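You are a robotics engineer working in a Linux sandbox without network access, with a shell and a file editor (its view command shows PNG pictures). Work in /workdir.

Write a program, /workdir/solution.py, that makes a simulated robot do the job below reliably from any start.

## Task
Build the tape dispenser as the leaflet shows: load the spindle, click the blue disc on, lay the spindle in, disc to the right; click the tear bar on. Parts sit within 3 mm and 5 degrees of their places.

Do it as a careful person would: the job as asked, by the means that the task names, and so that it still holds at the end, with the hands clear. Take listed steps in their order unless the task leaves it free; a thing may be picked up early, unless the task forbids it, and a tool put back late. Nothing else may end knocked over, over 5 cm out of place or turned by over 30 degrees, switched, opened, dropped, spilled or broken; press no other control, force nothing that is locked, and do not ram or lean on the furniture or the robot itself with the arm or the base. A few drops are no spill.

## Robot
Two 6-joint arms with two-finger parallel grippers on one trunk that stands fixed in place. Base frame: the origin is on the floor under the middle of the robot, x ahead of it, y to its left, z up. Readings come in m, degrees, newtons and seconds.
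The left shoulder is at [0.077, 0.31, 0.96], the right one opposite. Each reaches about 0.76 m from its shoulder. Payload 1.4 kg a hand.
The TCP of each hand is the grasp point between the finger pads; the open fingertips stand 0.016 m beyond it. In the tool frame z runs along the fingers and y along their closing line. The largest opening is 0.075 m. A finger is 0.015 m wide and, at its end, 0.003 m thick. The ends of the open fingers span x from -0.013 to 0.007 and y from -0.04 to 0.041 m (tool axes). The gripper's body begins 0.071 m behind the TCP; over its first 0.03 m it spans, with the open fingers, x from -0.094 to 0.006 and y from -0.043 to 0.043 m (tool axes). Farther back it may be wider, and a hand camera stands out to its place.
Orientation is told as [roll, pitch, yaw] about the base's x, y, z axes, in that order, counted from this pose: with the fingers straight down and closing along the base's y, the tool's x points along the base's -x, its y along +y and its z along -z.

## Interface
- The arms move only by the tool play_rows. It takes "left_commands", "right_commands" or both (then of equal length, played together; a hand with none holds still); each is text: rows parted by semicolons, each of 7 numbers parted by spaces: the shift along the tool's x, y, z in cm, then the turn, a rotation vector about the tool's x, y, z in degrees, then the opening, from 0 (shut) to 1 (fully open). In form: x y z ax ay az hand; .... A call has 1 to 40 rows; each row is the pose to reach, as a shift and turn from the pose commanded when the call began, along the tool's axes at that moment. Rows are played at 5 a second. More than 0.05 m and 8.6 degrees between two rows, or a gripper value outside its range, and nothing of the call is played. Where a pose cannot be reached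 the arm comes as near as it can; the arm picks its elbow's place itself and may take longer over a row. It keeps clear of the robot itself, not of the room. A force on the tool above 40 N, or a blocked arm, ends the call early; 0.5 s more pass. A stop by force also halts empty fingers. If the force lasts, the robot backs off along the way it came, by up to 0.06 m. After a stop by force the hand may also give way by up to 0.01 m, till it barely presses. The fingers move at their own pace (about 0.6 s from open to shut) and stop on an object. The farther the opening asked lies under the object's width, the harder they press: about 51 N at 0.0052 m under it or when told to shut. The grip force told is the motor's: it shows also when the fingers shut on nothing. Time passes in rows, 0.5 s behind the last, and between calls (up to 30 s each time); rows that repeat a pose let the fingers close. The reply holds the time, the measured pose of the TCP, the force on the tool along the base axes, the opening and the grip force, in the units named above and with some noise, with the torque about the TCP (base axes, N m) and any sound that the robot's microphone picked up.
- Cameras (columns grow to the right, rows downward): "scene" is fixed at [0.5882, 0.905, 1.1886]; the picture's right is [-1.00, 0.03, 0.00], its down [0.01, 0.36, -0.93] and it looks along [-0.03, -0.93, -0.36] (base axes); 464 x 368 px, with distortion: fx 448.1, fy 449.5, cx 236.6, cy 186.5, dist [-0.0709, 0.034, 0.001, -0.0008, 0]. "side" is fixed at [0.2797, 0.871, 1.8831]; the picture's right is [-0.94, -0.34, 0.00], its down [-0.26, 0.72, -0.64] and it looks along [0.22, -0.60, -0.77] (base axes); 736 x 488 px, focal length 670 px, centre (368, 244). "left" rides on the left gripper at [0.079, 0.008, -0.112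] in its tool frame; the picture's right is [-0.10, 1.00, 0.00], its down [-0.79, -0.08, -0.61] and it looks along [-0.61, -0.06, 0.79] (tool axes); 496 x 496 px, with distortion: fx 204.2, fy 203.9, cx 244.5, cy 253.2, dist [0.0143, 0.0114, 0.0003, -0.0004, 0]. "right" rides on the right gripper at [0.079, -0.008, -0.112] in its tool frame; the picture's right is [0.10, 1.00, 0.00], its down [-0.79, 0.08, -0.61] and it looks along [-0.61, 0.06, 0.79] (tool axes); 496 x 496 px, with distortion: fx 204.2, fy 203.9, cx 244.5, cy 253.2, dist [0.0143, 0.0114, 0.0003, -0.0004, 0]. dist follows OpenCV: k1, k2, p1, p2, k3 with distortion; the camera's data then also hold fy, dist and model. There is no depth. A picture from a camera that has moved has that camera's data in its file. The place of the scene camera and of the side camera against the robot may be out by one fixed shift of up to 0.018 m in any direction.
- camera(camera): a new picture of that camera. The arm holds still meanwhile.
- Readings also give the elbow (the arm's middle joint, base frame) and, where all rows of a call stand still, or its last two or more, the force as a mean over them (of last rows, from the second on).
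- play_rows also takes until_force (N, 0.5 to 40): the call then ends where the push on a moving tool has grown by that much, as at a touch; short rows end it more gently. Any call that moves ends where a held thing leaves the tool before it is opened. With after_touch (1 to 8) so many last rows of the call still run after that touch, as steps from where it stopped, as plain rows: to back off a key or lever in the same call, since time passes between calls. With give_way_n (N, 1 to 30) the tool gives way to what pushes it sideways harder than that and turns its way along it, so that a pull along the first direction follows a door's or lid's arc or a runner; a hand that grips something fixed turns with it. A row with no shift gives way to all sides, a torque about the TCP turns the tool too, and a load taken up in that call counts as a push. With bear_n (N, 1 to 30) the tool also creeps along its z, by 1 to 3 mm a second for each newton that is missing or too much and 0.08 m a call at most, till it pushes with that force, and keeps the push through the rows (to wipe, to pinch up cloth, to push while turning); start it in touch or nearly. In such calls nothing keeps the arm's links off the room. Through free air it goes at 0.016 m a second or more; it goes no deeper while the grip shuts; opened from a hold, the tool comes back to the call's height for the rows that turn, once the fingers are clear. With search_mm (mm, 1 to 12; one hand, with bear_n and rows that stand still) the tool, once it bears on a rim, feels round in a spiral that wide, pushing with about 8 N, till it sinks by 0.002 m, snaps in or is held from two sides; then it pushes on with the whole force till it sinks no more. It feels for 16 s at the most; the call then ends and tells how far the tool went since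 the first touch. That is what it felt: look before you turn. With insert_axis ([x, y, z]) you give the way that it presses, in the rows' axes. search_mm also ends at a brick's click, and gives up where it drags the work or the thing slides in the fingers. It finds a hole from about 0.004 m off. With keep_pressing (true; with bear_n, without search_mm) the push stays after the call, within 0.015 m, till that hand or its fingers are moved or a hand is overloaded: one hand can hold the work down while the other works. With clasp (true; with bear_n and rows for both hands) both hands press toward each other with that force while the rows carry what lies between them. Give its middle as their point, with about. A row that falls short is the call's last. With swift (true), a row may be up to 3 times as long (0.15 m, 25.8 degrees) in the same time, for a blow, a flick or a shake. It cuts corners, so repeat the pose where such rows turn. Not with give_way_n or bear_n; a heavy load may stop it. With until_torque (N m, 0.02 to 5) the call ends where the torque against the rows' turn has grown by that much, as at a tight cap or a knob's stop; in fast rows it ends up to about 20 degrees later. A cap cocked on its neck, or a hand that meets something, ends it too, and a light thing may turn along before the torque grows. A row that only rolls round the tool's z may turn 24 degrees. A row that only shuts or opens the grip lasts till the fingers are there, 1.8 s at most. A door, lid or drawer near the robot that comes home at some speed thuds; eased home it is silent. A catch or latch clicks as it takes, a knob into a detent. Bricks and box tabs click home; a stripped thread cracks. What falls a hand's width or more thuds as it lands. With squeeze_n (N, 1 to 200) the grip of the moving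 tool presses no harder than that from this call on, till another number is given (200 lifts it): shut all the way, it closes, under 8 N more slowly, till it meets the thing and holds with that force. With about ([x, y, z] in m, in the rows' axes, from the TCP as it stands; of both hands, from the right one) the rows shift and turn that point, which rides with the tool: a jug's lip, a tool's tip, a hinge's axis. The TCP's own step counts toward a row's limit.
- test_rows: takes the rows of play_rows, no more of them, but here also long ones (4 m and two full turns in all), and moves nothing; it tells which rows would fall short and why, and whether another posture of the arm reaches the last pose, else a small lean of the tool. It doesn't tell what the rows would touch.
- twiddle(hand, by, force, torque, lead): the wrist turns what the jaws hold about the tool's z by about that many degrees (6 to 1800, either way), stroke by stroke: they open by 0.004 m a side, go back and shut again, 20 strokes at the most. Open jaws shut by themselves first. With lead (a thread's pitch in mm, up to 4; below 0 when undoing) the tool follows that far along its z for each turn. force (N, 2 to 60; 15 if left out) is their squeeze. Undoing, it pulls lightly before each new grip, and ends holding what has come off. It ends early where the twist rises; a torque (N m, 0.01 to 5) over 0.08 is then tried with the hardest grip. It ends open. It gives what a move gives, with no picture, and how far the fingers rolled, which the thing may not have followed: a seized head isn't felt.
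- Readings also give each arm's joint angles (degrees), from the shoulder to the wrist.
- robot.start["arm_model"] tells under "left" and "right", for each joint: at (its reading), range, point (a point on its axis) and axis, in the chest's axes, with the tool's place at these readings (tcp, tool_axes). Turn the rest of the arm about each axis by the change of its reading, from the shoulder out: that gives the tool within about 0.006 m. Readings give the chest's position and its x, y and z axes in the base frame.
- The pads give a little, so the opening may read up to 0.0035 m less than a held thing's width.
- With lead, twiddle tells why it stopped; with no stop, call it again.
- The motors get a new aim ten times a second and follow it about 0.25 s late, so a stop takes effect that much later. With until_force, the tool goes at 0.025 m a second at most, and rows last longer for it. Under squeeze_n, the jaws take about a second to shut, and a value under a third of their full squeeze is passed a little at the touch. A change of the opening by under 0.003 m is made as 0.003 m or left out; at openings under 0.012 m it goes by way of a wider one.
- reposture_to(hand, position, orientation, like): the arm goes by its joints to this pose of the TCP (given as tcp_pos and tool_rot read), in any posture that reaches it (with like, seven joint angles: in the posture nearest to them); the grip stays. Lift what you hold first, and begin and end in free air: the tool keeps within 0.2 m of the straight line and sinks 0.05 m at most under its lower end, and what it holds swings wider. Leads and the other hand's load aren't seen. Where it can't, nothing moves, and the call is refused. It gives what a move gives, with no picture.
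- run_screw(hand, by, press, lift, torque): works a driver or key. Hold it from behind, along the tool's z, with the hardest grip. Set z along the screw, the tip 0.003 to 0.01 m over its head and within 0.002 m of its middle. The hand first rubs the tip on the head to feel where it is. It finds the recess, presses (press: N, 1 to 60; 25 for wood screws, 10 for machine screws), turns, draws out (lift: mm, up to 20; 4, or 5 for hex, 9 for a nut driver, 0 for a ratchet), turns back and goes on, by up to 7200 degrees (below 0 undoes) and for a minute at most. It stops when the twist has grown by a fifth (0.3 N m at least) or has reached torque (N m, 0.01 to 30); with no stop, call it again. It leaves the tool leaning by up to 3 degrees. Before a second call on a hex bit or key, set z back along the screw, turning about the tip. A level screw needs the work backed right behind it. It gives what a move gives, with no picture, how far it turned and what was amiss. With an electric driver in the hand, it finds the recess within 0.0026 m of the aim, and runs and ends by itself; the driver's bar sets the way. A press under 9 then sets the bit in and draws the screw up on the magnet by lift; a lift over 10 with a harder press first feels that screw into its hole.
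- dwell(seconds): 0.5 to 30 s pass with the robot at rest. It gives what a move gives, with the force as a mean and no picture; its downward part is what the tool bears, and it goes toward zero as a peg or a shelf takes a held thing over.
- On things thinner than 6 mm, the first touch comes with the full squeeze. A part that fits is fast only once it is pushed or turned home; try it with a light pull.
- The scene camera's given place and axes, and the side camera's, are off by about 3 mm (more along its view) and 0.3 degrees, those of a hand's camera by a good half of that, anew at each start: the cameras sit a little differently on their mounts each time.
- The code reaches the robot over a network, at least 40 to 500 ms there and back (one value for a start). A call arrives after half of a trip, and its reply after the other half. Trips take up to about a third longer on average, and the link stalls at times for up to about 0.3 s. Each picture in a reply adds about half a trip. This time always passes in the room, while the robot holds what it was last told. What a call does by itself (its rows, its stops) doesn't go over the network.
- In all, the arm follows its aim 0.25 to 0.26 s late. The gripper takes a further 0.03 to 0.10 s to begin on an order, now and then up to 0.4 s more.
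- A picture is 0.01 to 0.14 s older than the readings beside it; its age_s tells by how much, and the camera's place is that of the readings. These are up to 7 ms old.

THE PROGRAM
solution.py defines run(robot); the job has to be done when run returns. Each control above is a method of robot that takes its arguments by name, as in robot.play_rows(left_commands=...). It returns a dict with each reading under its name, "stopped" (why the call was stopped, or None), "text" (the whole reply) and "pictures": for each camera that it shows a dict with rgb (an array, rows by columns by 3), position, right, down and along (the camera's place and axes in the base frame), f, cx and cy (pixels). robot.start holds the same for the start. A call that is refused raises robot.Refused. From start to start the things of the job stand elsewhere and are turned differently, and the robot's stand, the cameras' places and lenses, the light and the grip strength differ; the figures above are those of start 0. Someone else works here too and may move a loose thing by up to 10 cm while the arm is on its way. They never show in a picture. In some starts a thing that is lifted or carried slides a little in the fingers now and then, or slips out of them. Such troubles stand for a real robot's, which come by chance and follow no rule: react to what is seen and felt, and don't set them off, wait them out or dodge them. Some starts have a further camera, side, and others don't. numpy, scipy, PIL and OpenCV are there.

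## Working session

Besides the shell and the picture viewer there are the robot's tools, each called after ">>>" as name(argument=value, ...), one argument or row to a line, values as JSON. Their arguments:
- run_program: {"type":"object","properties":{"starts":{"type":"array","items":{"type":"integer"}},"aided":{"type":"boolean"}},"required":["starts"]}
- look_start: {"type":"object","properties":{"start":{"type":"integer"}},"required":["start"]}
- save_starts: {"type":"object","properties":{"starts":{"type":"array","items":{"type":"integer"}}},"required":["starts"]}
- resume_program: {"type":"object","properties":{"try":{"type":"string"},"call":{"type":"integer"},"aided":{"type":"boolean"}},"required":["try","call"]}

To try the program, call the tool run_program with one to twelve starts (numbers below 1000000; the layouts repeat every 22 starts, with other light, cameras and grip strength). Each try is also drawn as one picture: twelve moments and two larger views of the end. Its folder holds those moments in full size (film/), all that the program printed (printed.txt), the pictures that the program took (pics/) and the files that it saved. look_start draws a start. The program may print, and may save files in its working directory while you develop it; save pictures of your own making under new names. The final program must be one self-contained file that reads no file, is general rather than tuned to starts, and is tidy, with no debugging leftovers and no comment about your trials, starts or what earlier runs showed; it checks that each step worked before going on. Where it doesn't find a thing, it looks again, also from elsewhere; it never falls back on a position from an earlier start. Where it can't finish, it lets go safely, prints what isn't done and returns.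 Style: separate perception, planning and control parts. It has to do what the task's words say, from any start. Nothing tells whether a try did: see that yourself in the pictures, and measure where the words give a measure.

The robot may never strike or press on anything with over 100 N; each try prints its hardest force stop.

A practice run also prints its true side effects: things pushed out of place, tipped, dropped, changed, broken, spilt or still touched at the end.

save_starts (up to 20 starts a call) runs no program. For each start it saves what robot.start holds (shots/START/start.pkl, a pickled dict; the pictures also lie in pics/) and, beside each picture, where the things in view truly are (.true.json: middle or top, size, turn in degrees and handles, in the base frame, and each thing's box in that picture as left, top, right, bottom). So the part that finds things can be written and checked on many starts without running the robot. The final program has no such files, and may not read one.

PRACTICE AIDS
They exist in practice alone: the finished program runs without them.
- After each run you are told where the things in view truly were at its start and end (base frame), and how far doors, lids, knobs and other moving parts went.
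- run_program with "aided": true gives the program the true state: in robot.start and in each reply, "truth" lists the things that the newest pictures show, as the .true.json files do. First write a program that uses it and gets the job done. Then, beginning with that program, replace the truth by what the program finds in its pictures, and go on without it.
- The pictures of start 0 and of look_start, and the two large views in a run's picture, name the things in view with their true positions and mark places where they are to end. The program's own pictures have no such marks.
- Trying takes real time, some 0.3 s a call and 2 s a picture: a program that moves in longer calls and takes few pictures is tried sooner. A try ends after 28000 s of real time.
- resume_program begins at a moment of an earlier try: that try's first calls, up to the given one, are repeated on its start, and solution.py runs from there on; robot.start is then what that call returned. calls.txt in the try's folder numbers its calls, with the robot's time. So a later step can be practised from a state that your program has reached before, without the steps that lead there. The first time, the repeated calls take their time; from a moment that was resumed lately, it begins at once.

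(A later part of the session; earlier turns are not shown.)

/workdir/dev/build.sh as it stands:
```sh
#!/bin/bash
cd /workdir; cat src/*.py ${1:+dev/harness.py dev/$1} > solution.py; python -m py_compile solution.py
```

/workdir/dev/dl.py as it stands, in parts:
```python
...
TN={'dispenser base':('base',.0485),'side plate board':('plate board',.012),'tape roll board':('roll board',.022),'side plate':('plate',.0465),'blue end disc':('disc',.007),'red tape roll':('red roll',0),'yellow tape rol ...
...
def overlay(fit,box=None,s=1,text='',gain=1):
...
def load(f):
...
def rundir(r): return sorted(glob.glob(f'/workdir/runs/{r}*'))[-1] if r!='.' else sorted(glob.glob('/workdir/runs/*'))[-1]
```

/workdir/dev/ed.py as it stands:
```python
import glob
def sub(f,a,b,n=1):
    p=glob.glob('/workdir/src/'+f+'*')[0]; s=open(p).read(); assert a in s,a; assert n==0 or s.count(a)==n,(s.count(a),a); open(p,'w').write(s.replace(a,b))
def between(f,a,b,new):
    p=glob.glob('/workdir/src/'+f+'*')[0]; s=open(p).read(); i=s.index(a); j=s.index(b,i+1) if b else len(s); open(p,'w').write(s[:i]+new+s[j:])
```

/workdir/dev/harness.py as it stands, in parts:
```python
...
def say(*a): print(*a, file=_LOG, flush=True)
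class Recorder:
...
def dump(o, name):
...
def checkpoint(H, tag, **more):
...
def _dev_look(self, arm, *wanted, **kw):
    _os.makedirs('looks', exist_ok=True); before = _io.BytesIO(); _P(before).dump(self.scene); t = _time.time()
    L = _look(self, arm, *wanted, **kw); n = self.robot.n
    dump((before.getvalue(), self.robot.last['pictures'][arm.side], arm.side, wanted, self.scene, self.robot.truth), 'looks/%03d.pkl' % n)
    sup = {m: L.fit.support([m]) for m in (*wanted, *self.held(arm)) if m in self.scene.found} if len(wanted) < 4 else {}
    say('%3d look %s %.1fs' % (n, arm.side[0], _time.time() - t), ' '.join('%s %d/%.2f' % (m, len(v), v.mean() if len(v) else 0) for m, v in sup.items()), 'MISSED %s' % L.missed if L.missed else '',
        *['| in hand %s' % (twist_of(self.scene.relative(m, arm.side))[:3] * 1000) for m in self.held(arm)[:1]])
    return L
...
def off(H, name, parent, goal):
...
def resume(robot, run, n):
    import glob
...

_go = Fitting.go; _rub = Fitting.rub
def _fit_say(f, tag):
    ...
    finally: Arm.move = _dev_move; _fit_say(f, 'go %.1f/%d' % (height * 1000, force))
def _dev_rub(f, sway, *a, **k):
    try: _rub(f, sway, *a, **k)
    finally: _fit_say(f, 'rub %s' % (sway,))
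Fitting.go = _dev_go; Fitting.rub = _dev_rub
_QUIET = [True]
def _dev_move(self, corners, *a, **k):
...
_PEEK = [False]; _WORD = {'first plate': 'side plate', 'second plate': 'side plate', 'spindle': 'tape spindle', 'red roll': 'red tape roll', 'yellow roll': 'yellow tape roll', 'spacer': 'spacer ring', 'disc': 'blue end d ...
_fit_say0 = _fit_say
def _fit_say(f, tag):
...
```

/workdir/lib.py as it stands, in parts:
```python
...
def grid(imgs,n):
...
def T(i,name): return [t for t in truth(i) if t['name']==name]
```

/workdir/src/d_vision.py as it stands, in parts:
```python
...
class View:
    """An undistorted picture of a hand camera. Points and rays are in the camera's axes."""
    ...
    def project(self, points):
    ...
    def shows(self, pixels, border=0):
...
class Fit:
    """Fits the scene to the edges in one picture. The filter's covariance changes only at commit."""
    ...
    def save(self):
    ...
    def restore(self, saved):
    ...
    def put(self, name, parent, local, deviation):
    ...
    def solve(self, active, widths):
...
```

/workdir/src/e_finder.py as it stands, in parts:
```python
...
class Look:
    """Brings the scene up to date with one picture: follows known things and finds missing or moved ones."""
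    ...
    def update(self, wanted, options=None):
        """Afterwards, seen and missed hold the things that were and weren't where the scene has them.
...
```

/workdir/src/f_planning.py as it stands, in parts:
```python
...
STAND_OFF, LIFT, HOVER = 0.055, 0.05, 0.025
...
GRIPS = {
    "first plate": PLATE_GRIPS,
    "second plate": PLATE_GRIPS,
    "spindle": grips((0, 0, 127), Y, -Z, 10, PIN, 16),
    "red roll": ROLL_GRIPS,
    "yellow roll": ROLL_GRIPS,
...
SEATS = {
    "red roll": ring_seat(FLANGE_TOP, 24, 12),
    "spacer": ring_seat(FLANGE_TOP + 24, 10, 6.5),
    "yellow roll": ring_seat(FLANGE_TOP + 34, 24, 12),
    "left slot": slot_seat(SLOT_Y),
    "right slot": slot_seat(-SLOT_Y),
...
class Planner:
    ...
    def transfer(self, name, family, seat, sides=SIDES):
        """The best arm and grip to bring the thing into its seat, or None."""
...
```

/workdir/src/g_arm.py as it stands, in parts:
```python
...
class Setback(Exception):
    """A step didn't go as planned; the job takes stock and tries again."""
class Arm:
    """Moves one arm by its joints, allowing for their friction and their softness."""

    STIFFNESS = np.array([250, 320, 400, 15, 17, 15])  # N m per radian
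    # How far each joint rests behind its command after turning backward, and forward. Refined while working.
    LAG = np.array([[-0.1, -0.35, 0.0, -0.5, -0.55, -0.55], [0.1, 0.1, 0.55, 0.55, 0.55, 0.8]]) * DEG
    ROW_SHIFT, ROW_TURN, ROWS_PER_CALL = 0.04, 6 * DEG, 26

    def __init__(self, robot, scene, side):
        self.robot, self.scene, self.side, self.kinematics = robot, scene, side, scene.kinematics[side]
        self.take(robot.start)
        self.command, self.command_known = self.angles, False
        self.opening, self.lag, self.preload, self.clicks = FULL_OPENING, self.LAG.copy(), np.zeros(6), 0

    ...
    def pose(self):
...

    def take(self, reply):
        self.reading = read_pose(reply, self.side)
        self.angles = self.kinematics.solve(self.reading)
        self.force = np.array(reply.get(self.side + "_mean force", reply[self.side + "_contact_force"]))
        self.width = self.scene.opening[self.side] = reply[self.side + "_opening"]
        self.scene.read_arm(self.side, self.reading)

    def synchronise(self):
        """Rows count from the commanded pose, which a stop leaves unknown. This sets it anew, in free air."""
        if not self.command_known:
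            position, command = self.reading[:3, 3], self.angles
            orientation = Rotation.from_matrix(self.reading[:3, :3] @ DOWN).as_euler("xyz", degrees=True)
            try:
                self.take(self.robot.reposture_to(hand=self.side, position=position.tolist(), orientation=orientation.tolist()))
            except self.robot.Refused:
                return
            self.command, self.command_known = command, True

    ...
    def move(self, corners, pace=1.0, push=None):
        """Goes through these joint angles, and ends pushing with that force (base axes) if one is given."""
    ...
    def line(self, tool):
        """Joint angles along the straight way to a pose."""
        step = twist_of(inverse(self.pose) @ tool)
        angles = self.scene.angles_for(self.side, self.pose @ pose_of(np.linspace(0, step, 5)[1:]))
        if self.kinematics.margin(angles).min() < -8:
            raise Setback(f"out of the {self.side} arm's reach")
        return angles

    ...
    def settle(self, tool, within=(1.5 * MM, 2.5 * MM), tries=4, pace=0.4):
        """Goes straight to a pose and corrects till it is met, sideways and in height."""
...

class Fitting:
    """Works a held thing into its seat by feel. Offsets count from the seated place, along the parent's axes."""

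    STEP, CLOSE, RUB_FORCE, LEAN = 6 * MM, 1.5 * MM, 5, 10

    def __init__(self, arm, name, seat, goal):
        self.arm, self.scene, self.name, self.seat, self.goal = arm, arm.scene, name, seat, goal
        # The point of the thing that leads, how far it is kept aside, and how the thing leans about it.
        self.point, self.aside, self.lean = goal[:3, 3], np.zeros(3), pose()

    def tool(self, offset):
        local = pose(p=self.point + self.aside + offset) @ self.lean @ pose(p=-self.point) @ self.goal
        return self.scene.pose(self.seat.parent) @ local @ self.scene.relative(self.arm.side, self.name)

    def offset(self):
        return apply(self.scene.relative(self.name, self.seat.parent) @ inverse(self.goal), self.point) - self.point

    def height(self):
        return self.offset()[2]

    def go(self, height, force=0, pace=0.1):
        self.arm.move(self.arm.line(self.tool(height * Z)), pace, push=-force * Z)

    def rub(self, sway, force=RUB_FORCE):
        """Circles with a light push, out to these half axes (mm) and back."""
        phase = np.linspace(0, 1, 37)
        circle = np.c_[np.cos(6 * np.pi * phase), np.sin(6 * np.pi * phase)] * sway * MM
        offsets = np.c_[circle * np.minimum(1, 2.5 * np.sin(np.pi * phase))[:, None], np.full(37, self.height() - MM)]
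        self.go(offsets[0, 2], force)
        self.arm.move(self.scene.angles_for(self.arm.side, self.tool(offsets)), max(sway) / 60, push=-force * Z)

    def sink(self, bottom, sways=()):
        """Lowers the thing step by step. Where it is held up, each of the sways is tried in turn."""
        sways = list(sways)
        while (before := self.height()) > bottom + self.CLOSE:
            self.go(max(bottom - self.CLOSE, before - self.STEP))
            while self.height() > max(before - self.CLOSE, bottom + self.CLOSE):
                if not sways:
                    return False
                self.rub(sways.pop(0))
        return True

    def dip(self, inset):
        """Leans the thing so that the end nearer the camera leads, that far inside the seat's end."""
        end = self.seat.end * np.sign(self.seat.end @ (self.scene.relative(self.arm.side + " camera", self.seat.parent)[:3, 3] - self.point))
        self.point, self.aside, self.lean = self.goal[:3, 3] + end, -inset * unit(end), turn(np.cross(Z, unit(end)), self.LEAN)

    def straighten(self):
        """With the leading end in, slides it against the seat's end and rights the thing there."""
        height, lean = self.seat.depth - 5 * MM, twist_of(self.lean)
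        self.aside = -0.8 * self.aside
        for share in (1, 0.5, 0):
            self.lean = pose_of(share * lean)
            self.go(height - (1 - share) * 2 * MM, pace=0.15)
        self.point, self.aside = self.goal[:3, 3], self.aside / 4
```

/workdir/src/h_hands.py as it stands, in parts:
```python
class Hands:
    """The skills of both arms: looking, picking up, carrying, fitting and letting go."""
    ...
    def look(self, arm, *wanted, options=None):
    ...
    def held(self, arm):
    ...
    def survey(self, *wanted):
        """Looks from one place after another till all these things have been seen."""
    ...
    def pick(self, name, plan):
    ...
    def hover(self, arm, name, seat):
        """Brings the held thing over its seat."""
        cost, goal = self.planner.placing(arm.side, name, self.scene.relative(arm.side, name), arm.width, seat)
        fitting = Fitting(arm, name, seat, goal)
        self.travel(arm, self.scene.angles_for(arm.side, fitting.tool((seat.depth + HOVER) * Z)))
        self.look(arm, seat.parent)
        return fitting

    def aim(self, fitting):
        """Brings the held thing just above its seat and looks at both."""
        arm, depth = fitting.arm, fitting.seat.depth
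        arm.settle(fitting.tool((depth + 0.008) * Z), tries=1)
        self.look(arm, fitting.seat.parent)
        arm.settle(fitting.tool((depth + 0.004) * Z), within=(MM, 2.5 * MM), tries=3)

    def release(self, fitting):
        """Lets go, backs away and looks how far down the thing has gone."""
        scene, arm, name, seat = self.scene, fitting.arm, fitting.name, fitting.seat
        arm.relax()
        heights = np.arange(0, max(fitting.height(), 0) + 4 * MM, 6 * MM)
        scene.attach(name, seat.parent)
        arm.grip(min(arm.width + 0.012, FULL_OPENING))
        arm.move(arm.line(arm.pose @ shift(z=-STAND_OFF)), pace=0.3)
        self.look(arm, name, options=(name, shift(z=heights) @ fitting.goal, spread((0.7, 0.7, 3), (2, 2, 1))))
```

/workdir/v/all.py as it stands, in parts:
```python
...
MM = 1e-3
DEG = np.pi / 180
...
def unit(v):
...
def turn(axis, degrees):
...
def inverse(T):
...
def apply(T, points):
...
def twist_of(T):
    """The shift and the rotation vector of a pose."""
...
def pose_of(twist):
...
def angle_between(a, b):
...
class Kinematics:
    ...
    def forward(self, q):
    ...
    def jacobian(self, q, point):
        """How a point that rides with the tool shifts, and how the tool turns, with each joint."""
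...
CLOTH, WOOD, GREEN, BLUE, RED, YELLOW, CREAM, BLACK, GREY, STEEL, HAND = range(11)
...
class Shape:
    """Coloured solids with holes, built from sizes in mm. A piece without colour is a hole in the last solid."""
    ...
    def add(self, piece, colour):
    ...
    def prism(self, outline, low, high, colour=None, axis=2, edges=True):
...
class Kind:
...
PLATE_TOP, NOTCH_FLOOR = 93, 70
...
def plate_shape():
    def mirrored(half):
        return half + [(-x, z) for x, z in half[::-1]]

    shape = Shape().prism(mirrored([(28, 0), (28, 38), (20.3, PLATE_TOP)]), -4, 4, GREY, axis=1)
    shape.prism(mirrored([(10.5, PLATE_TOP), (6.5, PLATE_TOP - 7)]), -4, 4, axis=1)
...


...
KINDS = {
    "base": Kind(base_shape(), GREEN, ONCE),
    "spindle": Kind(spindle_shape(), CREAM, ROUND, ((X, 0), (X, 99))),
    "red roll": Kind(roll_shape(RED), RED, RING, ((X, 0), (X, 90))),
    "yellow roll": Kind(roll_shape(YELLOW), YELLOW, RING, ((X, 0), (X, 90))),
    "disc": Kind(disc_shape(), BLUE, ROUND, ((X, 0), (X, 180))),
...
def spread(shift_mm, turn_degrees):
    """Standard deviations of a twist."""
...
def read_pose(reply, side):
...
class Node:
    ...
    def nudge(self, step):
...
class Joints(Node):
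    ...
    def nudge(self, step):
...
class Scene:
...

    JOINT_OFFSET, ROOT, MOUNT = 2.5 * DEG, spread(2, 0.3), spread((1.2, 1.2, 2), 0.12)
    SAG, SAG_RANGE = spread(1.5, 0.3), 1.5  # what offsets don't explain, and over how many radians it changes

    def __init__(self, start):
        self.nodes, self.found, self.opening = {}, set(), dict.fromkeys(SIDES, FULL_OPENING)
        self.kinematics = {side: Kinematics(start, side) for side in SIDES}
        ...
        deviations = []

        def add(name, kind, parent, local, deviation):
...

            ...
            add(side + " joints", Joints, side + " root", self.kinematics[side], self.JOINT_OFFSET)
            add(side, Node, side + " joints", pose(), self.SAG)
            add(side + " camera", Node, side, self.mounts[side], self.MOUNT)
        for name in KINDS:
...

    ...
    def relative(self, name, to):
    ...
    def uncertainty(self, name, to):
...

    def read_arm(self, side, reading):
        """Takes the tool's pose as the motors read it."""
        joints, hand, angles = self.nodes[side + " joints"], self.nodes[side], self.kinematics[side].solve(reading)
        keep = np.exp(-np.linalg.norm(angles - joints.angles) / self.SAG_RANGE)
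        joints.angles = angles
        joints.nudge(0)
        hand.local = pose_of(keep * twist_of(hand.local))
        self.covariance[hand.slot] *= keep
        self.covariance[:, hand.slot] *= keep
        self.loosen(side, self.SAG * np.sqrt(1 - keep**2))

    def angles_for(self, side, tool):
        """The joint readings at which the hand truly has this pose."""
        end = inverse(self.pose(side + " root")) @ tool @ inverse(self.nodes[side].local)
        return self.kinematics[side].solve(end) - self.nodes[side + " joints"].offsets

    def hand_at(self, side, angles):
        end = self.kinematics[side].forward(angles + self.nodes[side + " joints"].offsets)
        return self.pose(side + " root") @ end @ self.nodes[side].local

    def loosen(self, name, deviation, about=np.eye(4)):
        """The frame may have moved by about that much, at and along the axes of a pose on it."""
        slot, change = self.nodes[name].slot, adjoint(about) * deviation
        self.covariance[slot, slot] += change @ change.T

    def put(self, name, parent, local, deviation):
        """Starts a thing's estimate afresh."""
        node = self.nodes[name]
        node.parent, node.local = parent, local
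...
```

```bash
cd /workdir/dev; export OMP_NUM_THREADS=1 OPENBLAS_NUM_THREADS=1; cat > t11.py <<'E'
from dl import *
import os
R=rundir(sys.argv[1]); name=[k for k in KINDS if sys.argv[2] in k][0]; word=[k for k,v in TN.items() if v[0] in name][0]
for f in sorted(os.listdir(R+'/looks')):
    n=int(f[:-4])
    if not int(sys.argv[3])<=n<=int(sys.argv[4]): continue
    before,p,side,wanted,sc,tr=load(f'{R}/looks/{f}')
    th=tr['things'] if isinstance(tr,dict) else tr; T=sc.pose(name); mid=apply(T,np.array([0,0,TN[word][1]]))
    t=min((t for t in th if t['name']==word),key=lambda t:np.linalg.norm(t['centre']-mid),default=None)
    if t: print(n,'true-est',(t['centre']-mid)*1000,'yaw',t['yaw'],'tilt',t['tilt'],t['foot_top_z'],'| est',T[:2,2]/DEG, 'sd',np.sqrt(np.diag(sc.uncertainty(name,side)))*U,twist_of(sc.relative(name,side))[:3]*1000)
E
python t11.py 017 first 11 26
```

```text
14 true-est [ 0.16 -2.89  0.36] yaw -90.0 tilt 0 [0.758, 0.851] | est [0.31 0.12] sd [0.6  0.37 0.65 0.21 0.32 0.36] [ 37.16  -5.81 113.88]
16 true-est [ 0.35 -1.94  0.5 ] yaw -90.0 tilt 0 [0.758, 0.851] | est [0.3  0.13] sd [0.56 0.29 0.62 0.17 0.31 0.27] [28.69 -2.9  77.84]
20 true-est [ 1.49 -1.56  1.7 ] yaw -90.0 tilt 1 [0.758, 0.851] | est [ 0.07 -0.06] sd [1.85 0.38 0.83 0.35 1.54 0.48] [31.02  0.3  53.39]
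22 true-est [ 0.51 -2.38  1.11] yaw -90.0 tilt 1 [0.803, 0.896] | est [-1.94  0.25] sd [0.84 0.33 0.84 0.24 0.79 0.51] [28.14  0.3  54.63]
24 true-est [ 1.02 -2.2   0.99] yaw -69.0 tilt 3 [0.803, 0.899] | est [-0.23  0.52] sd [0.88 0.35 0.88 0.24 0.86 0.55] [28.03  0.15 54.58]
26 true-est [ 0.94 -1.26  0.41] yaw -69.0 tilt 6 [0.782, 0.881] | est [-8.81 -3.09] sd [0.88 0.34 0.9  0.23 0.82 0.57] [28.    0.28 54.49]
```

```bash
cd /workdir/dev; export OMP_NUM_THREADS=1 OPENBLAS_NUM_THREADS=1; python - <<'E'
from dl import *
R=rundir('017'); ims=[]
L0=load(f'{R}/looks/020.pkl')[4].nodes['first plate'].local
for n in (22,24):
    before,p,side,wanted,sc,tr=load(f'{R}/looks/{n:03d}.pkl'); sc.nodes['first plate'].local=L0
    v=View(p,side,sc); fit=Fit(sc,v); c=v.project(apply(sc.relative('first plate',v.camera),np.array([-.028,0,0.002]))); x,y=(c-16).astype(int)
    ims.append(overlay(fit,(x,y,x+32,y+32),10,str(n),1.3))
    T=sc.relative(v.camera,'first plate'); print(T[:3,3]*1000,c)
before,p,side,wanted,sc,tr=load(rundir('016')+'/looks/031.pkl'); v=View(p,side,sc); fit=Fit(sc,v); print(sc.relative(v.camera,'first plate')[:3,3]*1000)
for k in (-1,1):
    c=v.project(apply(sc.relative('first plate',v.camera),np.array([k*.028,0,0.002]))); print(k,c)
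    if v.shows(c): x,y=(c-16).astype(int); ims.append(overlay(fit,(x,y,x+32,y+32),10,str(k),1.3))
save('a',grid(ims,3))
E
```

```text
[-124.08   -5.09  120.4 ] [250.78 143.05]
[-124.12   -5.09  120.43] [250.79 143.03]
[ 1.1  98.82  6.48]
-1 [227.13 -26.33]
1 [270.8  163.59]
```

View /workdir/v/a.png

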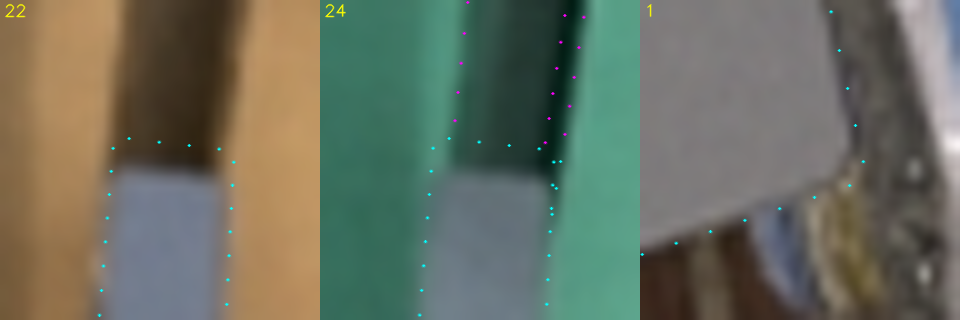

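```bash
cd /workdir/dev; cat > e6.py <<'E'
def run(robot):
    H, m = resume(robot, '017', 22); sc = H.scene; arm = H.arms[m['side']]; rng = np.random.default_rng(0); log = []
    try:
        name, seat = 'first plate', SEATS['left slot']
        f = H.hover(arm, name, seat); f.aside[:2] = -0.03, -0.04; arm.settle(f.tool(0.035 * Z), tries=1); H.look(arm)
        def peek():
            saved = sc.save(); rep = H.robot.camera(camera=arm.side); arm.take(rep); before = sc.relative(arm.side + ' camera', 'base')
            sc.loosen(arm.side, spread(4, 2)); sc.loosen(name, spread(1, 2)); Look(sc, rep['pictures'][arm.side], arm.side).update(())
            d = sc.pose('base') @ sc.relative(arm.side + ' camera', 'base') @ inverse(before) @ inverse(sc.pose('base')); sd = np.sqrt(np.diag(sc.uncertainty(arm.side, 'base'))); sc.restore(saved)
            T = arm.pose; tw = np.r_[apply(d, T[:3, 3]) - T[:3, 3], twist_of(d)[3:]]
            log.append(dict(q=arm.angles, cmd=arm.command, J=arm.kinematics.jacobian(arm.angles, arm.reading[:3, 3]), W=np.r_[rep[arm.side + '_contact_force'], rep[arm.side + '_torque']], tw=tw, sd=sd))
        for k in range(24):
            arm.move(arm.line(f.tool(np.array([0, 0, 0.036]) + rng.uniform(-6, 6, 3) * MM) @ pose_of(np.r_[0, 0, 0, rng.uniform(-2, 2, 3) * DEG])), 0.3); peek()
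        arm.move(arm.line(f.tool(0.02 * Z)), 0.1); q = arm.angles
        for k in range(20):
            fz = rng.uniform(4, 16); arm.move([q], push=np.r_[rng.uniform(-0.3, 0.3, 2) * fz, -fz]); peek()
        _pickle.dump(log, open('log.pkl', 'wb'))
    except Exception: _tb.print_exc()
E
./build.sh e6.py
```

```text
(no output)
```

>>> resume_program(
  try="017_start3",
  call=22,
)

```text
start 3: the program ran to its end; ended at 63 s after 6 calls; force stops 0; side effects: td side0 is still touched; picture: runs/019_start3/film.png
truly, at the start (base frame, m): dispenser base middle [0.426, 0.026, 0.798], turned -69.0 degrees; side plate middle [0.435, -0.142, 0.804], turned -90.0 degrees; side plate middle [0.435, -0.198, 0.804], turned -90.0 degrees; tape spindle middle [0.34, 0.2, 0.827], turned -90.0 degrees; red tape roll middle [0.333, 0.392, 0.772], turned 26.0 degrees; yellow tape roll middle [0.465, 0.32, 0.778], turned -90.0 degrees; spacer ring middle [0.465, 0.2, 0.771], turned -90.0 degrees; blue end disc middle [0.345, -0.17, 0.773], turned -90.0 degrees; tear bar middle [0.259, -0.242, 0.765], turned -107.0 degrees; side plate board middle [0.365, -0.17, 0.762], turned -90.0 degrees; tape roll board middle [0.4, 0.26, 0.772], turned -90.0 degrees; tape dispenser leaflet middle [0.721, 0.177, 0.883], turned -84.0 degrees
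truly, at the end (base frame, m): dispenser base middle [0.426, 0.026, 0.798], turned -69.0 degrees; side plate middle [0.429, 0.033, 0.833], turned -70.0 degrees; side plate middle [0.435, -0.198, 0.804], turned -90.0 degrees; tape spindle middle [0.34, 0.2, 0.827], turned -90.0 degrees; red tape roll middle [0.333, 0.392, 0.772], turned 26.0 degrees; yellow tape roll middle [0.465, 0.32, 0.778], turned -90.0 degrees; spacer ring middle [0.465, 0.2, 0.771], turned -90.0 degrees; blue end disc middle [0.345, -0.17, 0.773], turned -90.0 degrees; tear bar middle [0.259, -0.242, 0.765], turned -107.0 degrees; side plate board middle [0.365, -0.17, 0.762], turned -90.0 degrees; tape roll board middle [0.4, 0.26, 0.772], turned -90.0 degrees; tape dispenser leaflet middle [0.721, 0.177, 0.883], turned -84.0 degrees
Traceback (most recent call last):
  File "solution.py", line 1648, in run
    arm.move(arm.line(f.tool(np.array([0, 0, 0.036]) + rng.uniform(-6, 6, 3) * MM) @ pose_of(np.r_[0, 0, 0, rng.uniform(-2, 2, 3) * DEG])), 0.3); peek()
                                                                                                                                                  ~~~~^^
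  File "solution.py", line 1642, in peek
    saved = sc.save(); rep = H.robot.camera(camera=arm.side); arm.take(rep); before = sc.relative(arm.side + ' camera', 'base')
                                                              ~~~~~~~~^^^^^
  File "solution.py", line 1270, in take
    self.reading = read_pose(reply, self.side)
                   ~~~~~~~~~^^^^^^^^^^^^^^^^^^
  File "solution.py", line 434, in read_pose
    return tool_pose(reply[side + "_tcp_pos"], reply[side + "_tool_rot"])
                     ~~~~~^^^^^^^^^^^^^^^^^^^
KeyError: 'right_tcp_pos'
```

```bash
cd /workdir; cat runs/019*/printed.txt; cat > dev/t12.py <<'E'
import pickle,numpy as np,glob,sys,cv2
np.set_printoptions(precision=2,suppress=True,linewidth=200)
L=pickle.load(open(glob.glob('/workdir/runs/%s*/log.pkl'%sys.argv[1])[0],'rb')); U=np.array([1e3]*3+[57.3]*3)
print('sd',np.mean([l['sd'] for l in L],0)*U)
tau=np.array([l['J'].T@l['W'] for l in L]); dq=np.array([np.linalg.solve(l['J'],l['tw']) for l in L]); err=np.array([l['q']-l['cmd'] for l in L])
im=np.full((720,1080,3),255,'u1')
for j in range(6):
    for row,Y in enumerate((dq,err)):
        ox=(j%3)*360+180; oy=(row*2+j//3)*180+90; sx=160/np.abs(tau[:,j]).max(); sy=80/np.abs(Y[:,j]).max()
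        cv2.line(im,(ox-170,oy),(ox+170,oy),(200,200,200)); cv2.line(im,(ox,oy-85),(ox,oy+85),(200,200,200))
        for k in range(len(L)): cv2.circle(im,(int(ox+sx*tau[k,j]),int(oy-sy*Y[k,j])),3,(0,0,0) if k<24 else (0,0,255),-1)
        cv2.putText(im,'%s j%d tau %.2f deg %.2f K %.0f'%('flex' if row==0 else 'servo',j+1,160/sx,80/sy*57.3,1/np.polyfit(tau[:,j],Y[:,j],1)[0]),(ox-170,oy-72),0,.45,(0,100,0))
cv2.imwrite('/workdir/v/a.png',im)
E
python dev/t12.py 019
```

```text
Traceback (most recent call last):
  File "solution.py", line 1648, in run
    arm.move(arm.line(f.tool(np.array([0, 0, 0.036]) + rng.uniform(-6, 6, 3) * MM) @ pose_of(np.r_[0, 0, 0, rng.uniform(-2, 2, 3) * DEG])), 0.3); peek()
                                                                                                                                                  ~~~~^^
  File "solution.py", line 1642, in peek
    saved = sc.save(); rep = H.robot.camera(camera=arm.side); arm.take(rep); before = sc.relative(arm.side + ' camera', 'base')
                                                              ~~~~~~~~^^^^^
  File "solution.py", line 1270, in take
    self.reading = read_pose(reply, self.side)
                   ~~~~~~~~~^^^^^^^^^^^^^^^^^^
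  File "solution.py", line 434, in read_pose
    return tool_pose(reply[side + "_tcp_pos"], reply[side + "_tool_rot"])
                     ~~~~~^^^^^^^^^^^^^^^^^^^
KeyError: 'right_tcp_pos'Traceback (most recent call last):
  File "/workdir/dev/t12.py", line 3, in <module>
    L=pickle.load(open(glob.glob('/workdir/runs/%s*/log.pkl'%sys.argv[1])[0],'rb')); U=np.array([1e3]*3+[57.3]*3)
                       ~~~~~~~~~~~~~~~~~~~~~~~~~~~~~~~~~~~~~~~~~~~~~~~~~~^^^
IndexError: list index out of range
```

View /workdir/v/a.png

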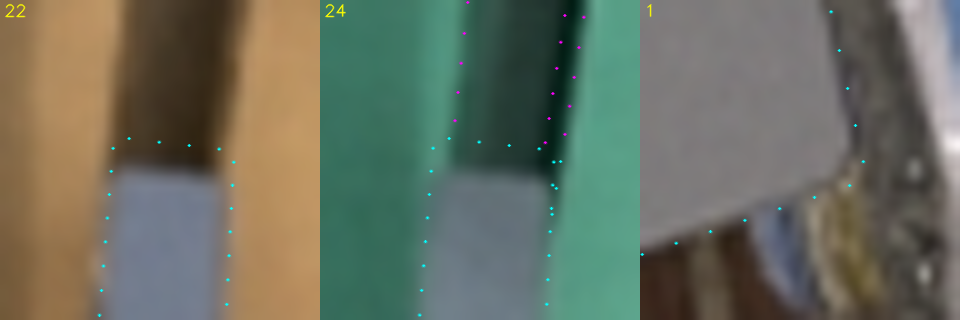

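```bash
cd /workdir/dev; sed -i "s/saved = sc.save(); rep = H.robot.camera(camera=arm.side); arm.take(rep); before/last = H.robot.last; keys = list(last); saved = sc.save(); rep = H.robot.camera(camera=arm.side); sc.read_arm(arm.side, camera_pose(rep['pictures'][arm.side]) @ inverse(sc.mounts[arm.side])); before/; s/W=np.r_\[rep\[arm.side + '_contact_force'\], rep\[arm.side + '_torque'\]\]/W=np.r_[arm.force, last[arm.side + '_torque']], keys=keys/" e6.py; ./build.sh e6.py
```

```text
(no output)
```

>>> resume_program(
  try="017_start3",
  call=22,
)

```text
start 3: the program ran to its end; ended at 183 s after 93 calls; force stops 0; side effects: td side0 is still touched; picture: runs/020_start3/film.png
truly, at the start (base frame, m): dispenser base middle [0.426, 0.026, 0.798], turned -69.0 degrees; side plate middle [0.435, -0.142, 0.804], turned -90.0 degrees; side plate middle [0.435, -0.198, 0.804], turned -90.0 degrees; tape spindle middle [0.34, 0.2, 0.827], turned -90.0 degrees; red tape roll middle [0.333, 0.392, 0.772], turned 26.0 degrees; yellow tape roll middle [0.465, 0.32, 0.778], turned -90.0 degrees; spacer ring middle [0.465, 0.2, 0.771], turned -90.0 degrees; blue end disc middle [0.345, -0.17, 0.773], turned -90.0 degrees; tear bar middle [0.259, -0.242, 0.765], turned -107.0 degrees; side plate board middle [0.365, -0.17, 0.762], turned -90.0 degrees; tape roll board middle [0.4, 0.26, 0.772], turned -90.0 degrees; tape dispenser leaflet middle [0.721, 0.177, 0.883], turned -84.0 degrees
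truly, at the end (base frame, m): dispenser base middle [0.426, 0.026, 0.798], turned -69.0 degrees; side plate middle [0.43, 0.034, 0.827], turned -69.0 degrees; side plate middle [0.435, -0.198, 0.804], turned -90.0 degrees; tape spindle middle [0.34, 0.2, 0.827], turned -90.0 degrees; red tape roll middle [0.333, 0.392, 0.772], turned 26.0 degrees; yellow tape roll middle [0.465, 0.32, 0.778], turned -90.0 degrees; spacer ring middle [0.465, 0.2, 0.771], turned -90.0 degrees; blue end disc middle [0.345, -0.17, 0.773], turned -90.0 degrees; tear bar middle [0.259, -0.242, 0.765], turned -107.0 degrees; side plate board middle [0.365, -0.17, 0.762], turned -90.0 degrees; tape roll board middle [0.4, 0.26, 0.772], turned -90.0 degrees; tape dispenser leaflet middle [0.721, 0.177, 0.883], turned -84.0 degrees
```

```bash
cd /workdir; cat runs/020*/printed.txt; python dev/t12.py 020; python -c "
import pickle;print(pickle.load(open('runs/020_start3/log.pkl','rb'))[0]['keys'])"
```

```text
sd [0.15 0.14 0.71 0.11 0.12 0.12]
['stopped', 'text', 'time_s', 'left_tcp_pos', 'left_tool_rot', 'left_contact_force', 'left_mean force', 'left_torque', 'left_opening', 'left_gripper_force', 'left_joint angles', 'left_elbow', 'right_tcp_pos', 'right_tool_rot', 'right_contact_force', 'right_mean force', 'right_torque', 'right_opening', 'right_gripper_force', 'right_joint angles', 'right_elbow', "right joints allow a turn about the tool's z of", 'chest position', 'chest axes', 'pictures']
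```

View /workdir/v/a.png

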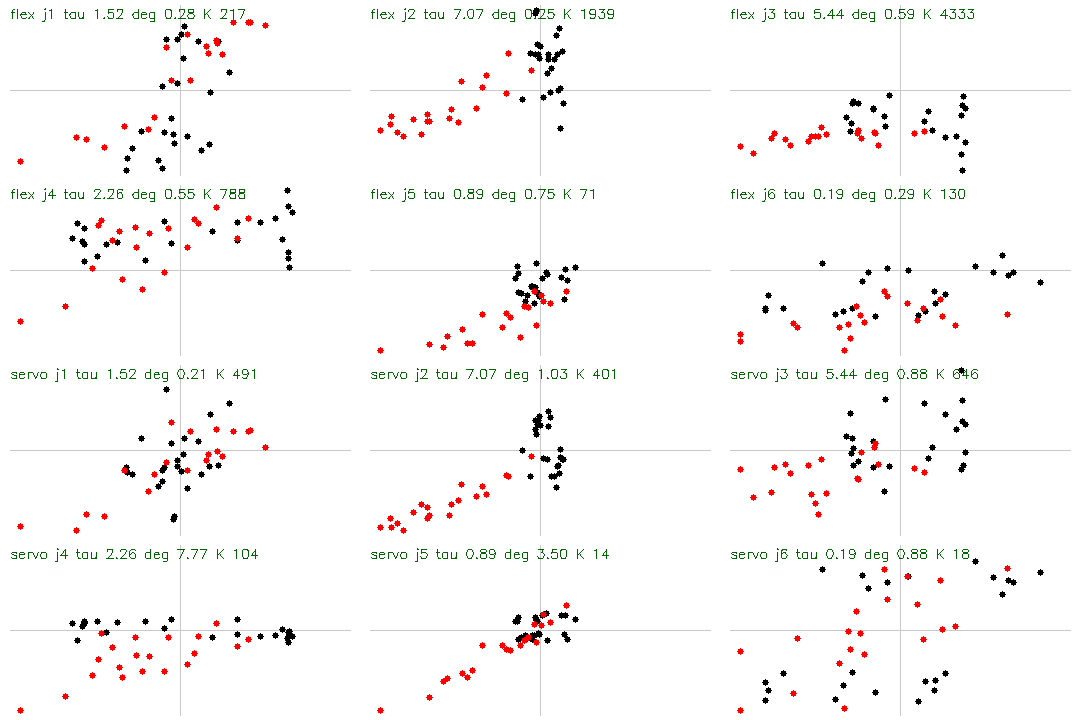

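```bash
cd /workdir; python - <<'E'
import pickle,numpy as np
np.set_printoptions(precision=2,suppress=True,linewidth=200)
L=pickle.load(open('runs/020_start3/log.pkl','rb')); D=57.3
q=np.array([l['q'] for l in L])*D; dq=np.array([np.linalg.solve(l['J'],l['tw']) for l in L])*D; err=np.array([l['q']-l['cmd'] for l in L])*D; tw=np.array([l['tw'] for l in L])*[1e3,1e3,1e3,D,D,D]
for j in range(6):
    best=[]
    for b in (0.0,0.05,0.1,0.15,0.2,0.25,0.3):
        link=q[0,j]; p=[]
        for k in range(24): link=np.clip(link,q[k,j]-b,q[k,j]+b); p.append(link-q[k,j])
        best.append(np.std(dq[1:24,j]-np.array(p)[1:]))
    print(j+1,np.array(best),'contact slope',np.polyfit(err[24:,j],dq[24:,j],1)[0],'res',np.std(dq[24:,j]-np.polyval(np.polyfit(err[24:,j],dq[24:,j],1),err[24:,j])))
print('free sd',tw[:24].std(0),'mean',tw[:24].mean(0))
F=np.array([l['W'][2] for l in L]); print(np.c_[F,tw[:,:3]][24:][np.argsort(F[24:])].T)
E
```

```text
1 [0.17 0.13 0.09 0.05 0.05 0.09 0.13] contact slope 1.5826644234189837 res 0.0932254638077384
2 [0.09 0.08 0.09 0.13 0.17 0.21 0.26] contact slope 0.23861363709756236 res 0.037508228583008556
3 [0.13 0.16 0.2  0.24 0.28 0.32 0.37] contact slope 0.04733762178611021 res 0.04540780186663945
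4 [0.13 0.15 0.18 0.21 0.26 0.3  0.35] contact slope 0.09454817562523862 res 0.08736195794413511
5 [0.11 0.08 0.07 0.1  0.13 0.18 0.22] contact slope 0.135316700747569 res 0.07746205943691903
6 [0.07 0.03 0.04 0.09 0.13 0.18 0.23] contact slope 0.0930701903112987 res 0.03385890827824734
free sd [0.85 0.96 0.69 0.12 0.09 0.15] mean [ 0.65 -0.6   0.23 -0.19 -0.03 -0.05]
[[ 1.56  2.98  4.27  5.33  5.77  6.03  6.75  8.04  8.11  9.67 10.02 10.22 10.45 11.2  11.22 11.87 12.5  12.7  13.63 13.85]
 [ 0.7  -0.19  2.17  2.97  3.82  0.26 -0.01  0.21 -0.07  0.27  3.82  1.08  1.25  3.03  3.2   3.32  4.09  1.13  0.45  2.91]
 [ 0.22  0.68 -1.91 -2.13 -1.48  0.25  0.85  1.72  1.91  0.24 -0.43  2.66 -0.16 -1.62 -2.11  2.1  -2.29  1.61  0.62  2.44]
 [ 0.95  0.51  1.52  1.59  2.32  1.33  1.06  2.51  2.17  2.25  3.21  2.99  2.25  2.89  2.52  3.66  3.29  3.01  2.55  4.12]]
```

```bash
cd /workdir/dev; export OMP_NUM_THREADS=1 OPENBLAS_NUM_THREADS=1; python - <<'E'
from ed import *
sub('b_','''    shape = Shape().prism(mirrored([(28, 0), (28, 38), (20.3, PLATE_TOP)]), -4, 4, GREY, axis=1)''','''    shape = Shape().prism(mirrored([(27, 0), (28, 1), (28, 38), (20.3, PLATE_TOP)]), -4, 4, GREY, axis=1)''')
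sub('c_','''    SAG, SAG_RANGE = spread(1.5, 0.3), 1.5  # what offsets don't explain, and over how many radians it changes
''','''    SAG, SAG_RANGE = spread(1.5, 0.3), 1.5  # what offsets don't explain, and over how many radians it changes
    BACKLASH = np.array([0.16, 0, 0, 0, 0.07, 0.06]) * DEG
    PLAY, FLEX = spread(0.6, 0.08), spread(0.25, 0.03)  # what changes with each move, and with each newton of push
''')
sub('c_','''            add(side, Node, side + " joints", pose(), self.SAG)
''','''            add(side + " sag", Node, side + " joints", pose(), self.SAG)
            add(side, Node, side + " sag", pose(), self.PLAY)
''')
between('c_','    def read_arm(','    def loosen(','''    def read_arm(self, side, reading):
        """Takes the tool's pose as the motors read it. Gives the angles of the links, which trail the motors."""
        joints, sag, motors = self.nodes[side + " joints"], self.nodes[side + " sag"], self.kinematics[side].solve(reading)
        angles = np.clip(joints.angles, motors - self.BACKLASH, motors + self.BACKLASH)
        keep = np.exp(-np.linalg.norm(angles - joints.angles) / self.SAG_RANGE)
        joints.angles = angles
        joints.nudge(0)
        sag.local = pose_of(keep * twist_of(sag.local))
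        self.covariance[sag.slot] *= keep
        self.covariance[:, sag.slot] *= keep
        self.loosen(side + " sag", self.SAG * np.sqrt(1 - keep**2))
        return angles

    def flex(self, side, push):
        """After a move, the hand is a little off where the links should hold it, the more so under a downward push."""
        up = self.pose(side + " sag")[2, :3]
        self.put(side, side + " sag", pose(p=up * self.FLEX[2] * push), np.hypot(self.PLAY, self.FLEX * push))

    def angles_for(self, side, tool):
        """The joint angles at which the hand truly has this pose."""
        end = inverse(self.pose(side + " root")) @ tool @ inverse(self.nodes[side + " sag"].local)
        return self.kinematics[side].solve(end) - self.nodes[side + " joints"].offsets

    def hand_at(self, side, angles):
        end = self.kinematics[side].forward(angles + self.nodes[side + " joints"].offsets)
        return self.pose(side + " root") @ end @ self.nodes[side + " sag"].local

''')
sub('g_','[[-0.1, -0.35, 0.0, -0.5, -0.55, -0.55], [0.1, 0.1, 0.55, 0.55, 0.55, 0.8]]','[[-0.25, -0.35, 0.0, -0.5, -0.6, -0.6], [0.25, 0.1, 0.55, 0.55, 0.6, 0.8]]')
between('g_','    def take(','    def synchronise(','''    def take(self, reply):
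        self.reading = read_pose(reply, self.side)
        self.angles = self.scene.read_arm(self.side, self.reading)
        self.force = np.array(reply.get(self.side + "_mean force", reply[self.side + "_contact_force"]))
        self.width = self.scene.opening[self.side] = reply[self.side + "_opening"]
        self.scene.flex(self.side, max(self.force[2] - 1.5, 0))

''')
sub('g_','position, command = self.reading[:3, 3], self.angles','position, command = self.reading[:3, 3], self.kinematics.solve(self.reading)')
sub('g_','''        step = twist_of(inverse(self.pose) @ tool)
        angles = self.scene.angles_for(self.side, self.pose @ pose_of(np.linspace(0, step, 5)[1:]))''','''        start = self.scene.hand_at(self.side, self.angles)
        angles = self.scene.angles_for(self.side, start @ pose_of(np.linspace(0, twist_of(inverse(start) @ tool), 5)[1:]))''')
between('g_','\n\nclass Fitting:',None,'''

class Fitting:
    """Works a held thing into its seat by sight and touch. Offsets count from its place, along the parent's axes."""

    STEP, CLOSE, LEAN, TOUCH = 6 * MM, 1.5 * MM, 10, 3.5

    def __init__(self, hands, arm, name, seat, goal):
        self.hands, self.arm, self.scene, self.name, self.seat, self.goal = hands, arm, arm.scene, name, seat, goal
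        # The point of the thing that leads, how far it is kept aside, and how the thing leans about it.
        self.point, self.aside, self.lean = goal[:3, 3], np.zeros(3), pose()
        self.tight = np.array([X, Y])

    def tool(self, height):
        local = pose(p=self.point + self.aside + height * Z) @ self.lean @ pose(p=-self.point) @ self.goal
        return self.scene.pose(self.seat.parent) @ local @ self.scene.relative(self.arm.side, self.name)

    def offset(self):
        return apply(self.scene.relative(self.name, self.seat.parent) @ inverse(self.goal), self.point) - self.point

    def height(self):
        return self.offset()[2]

    def look(self):
        self.hands.look(self.arm, self.seat.parent)

    def go(self, height, force=0, pace=0.1):
        self.arm.move(self.arm.line(self.tool(height)), pace, push=-force * Z)

    def aim(self, height, within):
        """Holds the thing at that height and corrects till it is seen to be in line."""
        for _ in range(4):
            self.arm.settle(self.tool(height), (within, 2.5 * MM), tries=2)
            self.look()
            if np.linalg.norm(self.tight @ (self.offset() - self.aside)) < within:
                break

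    def descend(self, bottom):
        """Lowers the thing step by step till it is there or held up."""
        while (before := self.height()) > bottom + self.CLOSE:
            self.go(max(bottom - self.CLOSE, before - self.STEP))
            if self.arm.force[2] > self.TOUCH or self.height() < bottom + self.CLOSE:
                self.look()
                if self.height() > max(before - self.CLOSE, bottom + self.CLOSE):
                    return False
        return True

    def sink(self, bottom, within=0.7 * MM, tries=10):
        """Each time the thing is held up, lifts it off and tries again a little farther from the first aim."""
        aside, height = self.aside, self.seat.depth
        for k in range(tries):
            bias = np.array([np.cos(2.4 * k), np.sin(2.4 * k), 0]) * np.sqrt(max(k - 1, 0)) * within
            self.aside = aside + bias @ self.tight.T @ self.tight
            self.aim(height + 3.5 * MM, within)
            if self.descend(bottom):
                return
            height = self.height()
            self.go(height + 3 * MM)
        raise Setback(f"the {self.name} doesn't go in")

    def dip(self, inset):
        """Leans the thing so that the end nearer the camera leads, that far inside the seat's end."""
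        eye = self.scene.relative(self.arm.side + " camera", self.seat.parent)[:3, 3]
        end = self.seat.end * np.sign(self.seat.end @ (eye - self.point))
        self.point, self.aside, self.tight = self.point + end, -inset * unit(end), np.cross(Z, unit(end))[None]
        self.lean = turn(self.tight[0], self.LEAN)

    def straighten(self, inset):
        """With the leading end in, slides it against the seat's end and rights the thing there."""
        height, lean, outward = self.height(), twist_of(self.lean), np.cross(self.tight[0], Z)
        self.aside = inset * outward + self.offset() @ self.tight.T @ self.tight
        for share, deeper in ((1, 0), (0.5, 2), (0, 5)):
            self.lean = pose_of(share * lean)
            self.go(height - deeper * MM, pace=0.15)
        self.point, self.aside, self.tight = self.goal[:3, 3], np.zeros(3), np.array([X, Y])
        self.look()
''')
between('h_','    def aim(self','    def release(','')
sub('h_','fitting = Fitting(arm, name, seat, goal)','fitting = Fitting(self, arm, name, seat, goal)')
sub('h_','fitting.tool((seat.depth + HOVER) * Z)','fitting.tool(seat.depth + HOVER)')
s=open('harness.py').read()
s=s.replace("_go = Fitting.go; _rub = Fitting.rub","_go = Fitting.go; _flook = Fitting.look")
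i=s.index("def _dev_rub"); j=s.index("_QUIET = [True]")
s=s[:i]+'''def _dev_flook(f):
    _flook(f); _fit_say(f, 'seen')
Fitting.go = _dev_go; Fitting.look = _dev_flook
'''+s[j:]
s=s[:s.index("_fit_say0 = _fit_say")]+'''
def truth_of(H, name):
    sc = H.scene; tr = H.robot.truth; tr = tr['things'] if isinstance(tr, dict) and tr else tr
    if name not in _WORD or name not in sc.found: return ''
    T = sc.pose(name); mid = apply(T, np.array([0, 0, 0.0075]) if name == 'tear bar' else KINDS[name].shape.middle)
    t = min((t for t in tr if t['name'] == _WORD[name]), key=lambda t: np.linalg.norm(t['centre'] - mid), default=None)
    return '' if t is None else 'true-est %s low %.0f tilt %s/%.0f' % ((t['centre'] - mid) * 1000, t['foot_top_z'][0] * 1000, t['tilt'], angle_between(T[:3, 2], Z))
'''
s=s.replace("*['| in hand %s' % (twist_of(self.scene.relative(m, arm.side))[:3] * 1000) for m in self.held(arm)[:1]])","*[truth_of(self, m) for m in (self.held(arm) or wanted)[:1]])")
open('harness.py','w').write(s)
E
cat > e5.py <<'E'
def run(robot):
    robot = Recorder(robot); H = Hands(robot); sc = H.scene
    try:
        H.survey(*KINDS); checkpoint(H, 'survey')
        for name, key in (('first plate', 'left slot'), ('second plate', 'right slot'), ('red roll',) * 2, ('spacer',) * 2, ('yellow roll',) * 2):
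            seat = SEATS[key]; arm = H.pick(name, H.planner.transfer(name, GRIPS[name], seat)); checkpoint(H, 'picked ' + name, side=arm.side)
            f = H.hover(arm, name, seat)
            if seat.end is not None:
                f.dip(5 * MM); f.sink(seat.depth - 6 * MM); f.straighten(5 * MM); say(f.descend(8 * MM))
            else: f.sink(seat.short, 1.2 * MM)
            H.release(f); say('RELEASED', off(H, name, seat.parent, f.goal)); checkpoint(H, name + ' in')
        name = 'disc'; seat = SEATS['boss']; arm = H.pick(name, H.planner.transfer(name, GRIPS[name], seat)); checkpoint(H, 'picked ' + name, side=arm.side)
    except Exception: _tb.print_exc()
E
./build.sh e5.py
```

```text
(no output)
```

>>> run_program(
  starts=[3],
  aided=true,
)

```text
start 3: the program ran to its end; ended at 300 s after 150 calls; force stops 0; side effects: td disc is still touched; picture: runs/021_start3/film.png
truly, at the start (base frame, m): dispenser base middle [0.426, 0.026, 0.798], turned -69.0 degrees; side plate middle [0.435, -0.142, 0.804], turned -90.0 degrees; side plate middle [0.435, -0.198, 0.804], turned -90.0 degrees; tape spindle middle [0.34, 0.2, 0.827], turned -90.0 degrees; red tape roll middle [0.333, 0.392, 0.772], turned 26.0 degrees; yellow tape roll middle [0.465, 0.32, 0.778], turned -90.0 degrees; spacer ring middle [0.465, 0.2, 0.771], turned -90.0 degrees; blue end disc middle [0.345, -0.17, 0.773], turned -90.0 degrees; tear bar middle [0.259, -0.242, 0.765], turned -107.0 degrees; side plate board middle [0.365, -0.17, 0.762], turned -90.0 degrees; tape roll board middle [0.4, 0.26, 0.772], turned -90.0 degrees; tape dispenser leaflet middle [0.721, 0.177, 0.883], turned -84.0 degrees
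truly, at the end (base frame, m): dispenser base middle [0.426, 0.026, 0.798], turned -69.0 degrees; side plate middle [0.441, 0.084, 0.808], turned -69.0 degrees; side plate middle [0.476, -0.007, 0.808], turned -69.0 degrees; tape spindle middle [0.34, 0.199, 0.827], turned -90.0 degrees; red tape roll middle [0.34, 0.2, 0.81], turned -24.0 degrees; yellow tape roll middle [0.34, 0.2, 0.844], turned -83.0 degrees; spacer ring middle [0.34, 0.2, 0.827], turned -97.0 degrees; blue end disc middle [0.345, -0.168, 0.817], turned -90.0 degrees; tear bar middle [0.259, -0.242, 0.765], turned -107.0 degrees; side plate board middle [0.365, -0.169, 0.762], turned -90.0 degrees; bagged beige trousers middle [0.652, -0.423, 0.779], turned -103.0 degrees; folded sarong middle [0.653, -0.424, 0.759], turned -103.0 degrees; open laundry bag middle [0.665, -0.427, 0.771]; tape roll board middle [0.4, 0.26, 0.772], turned -90.0 degrees
```

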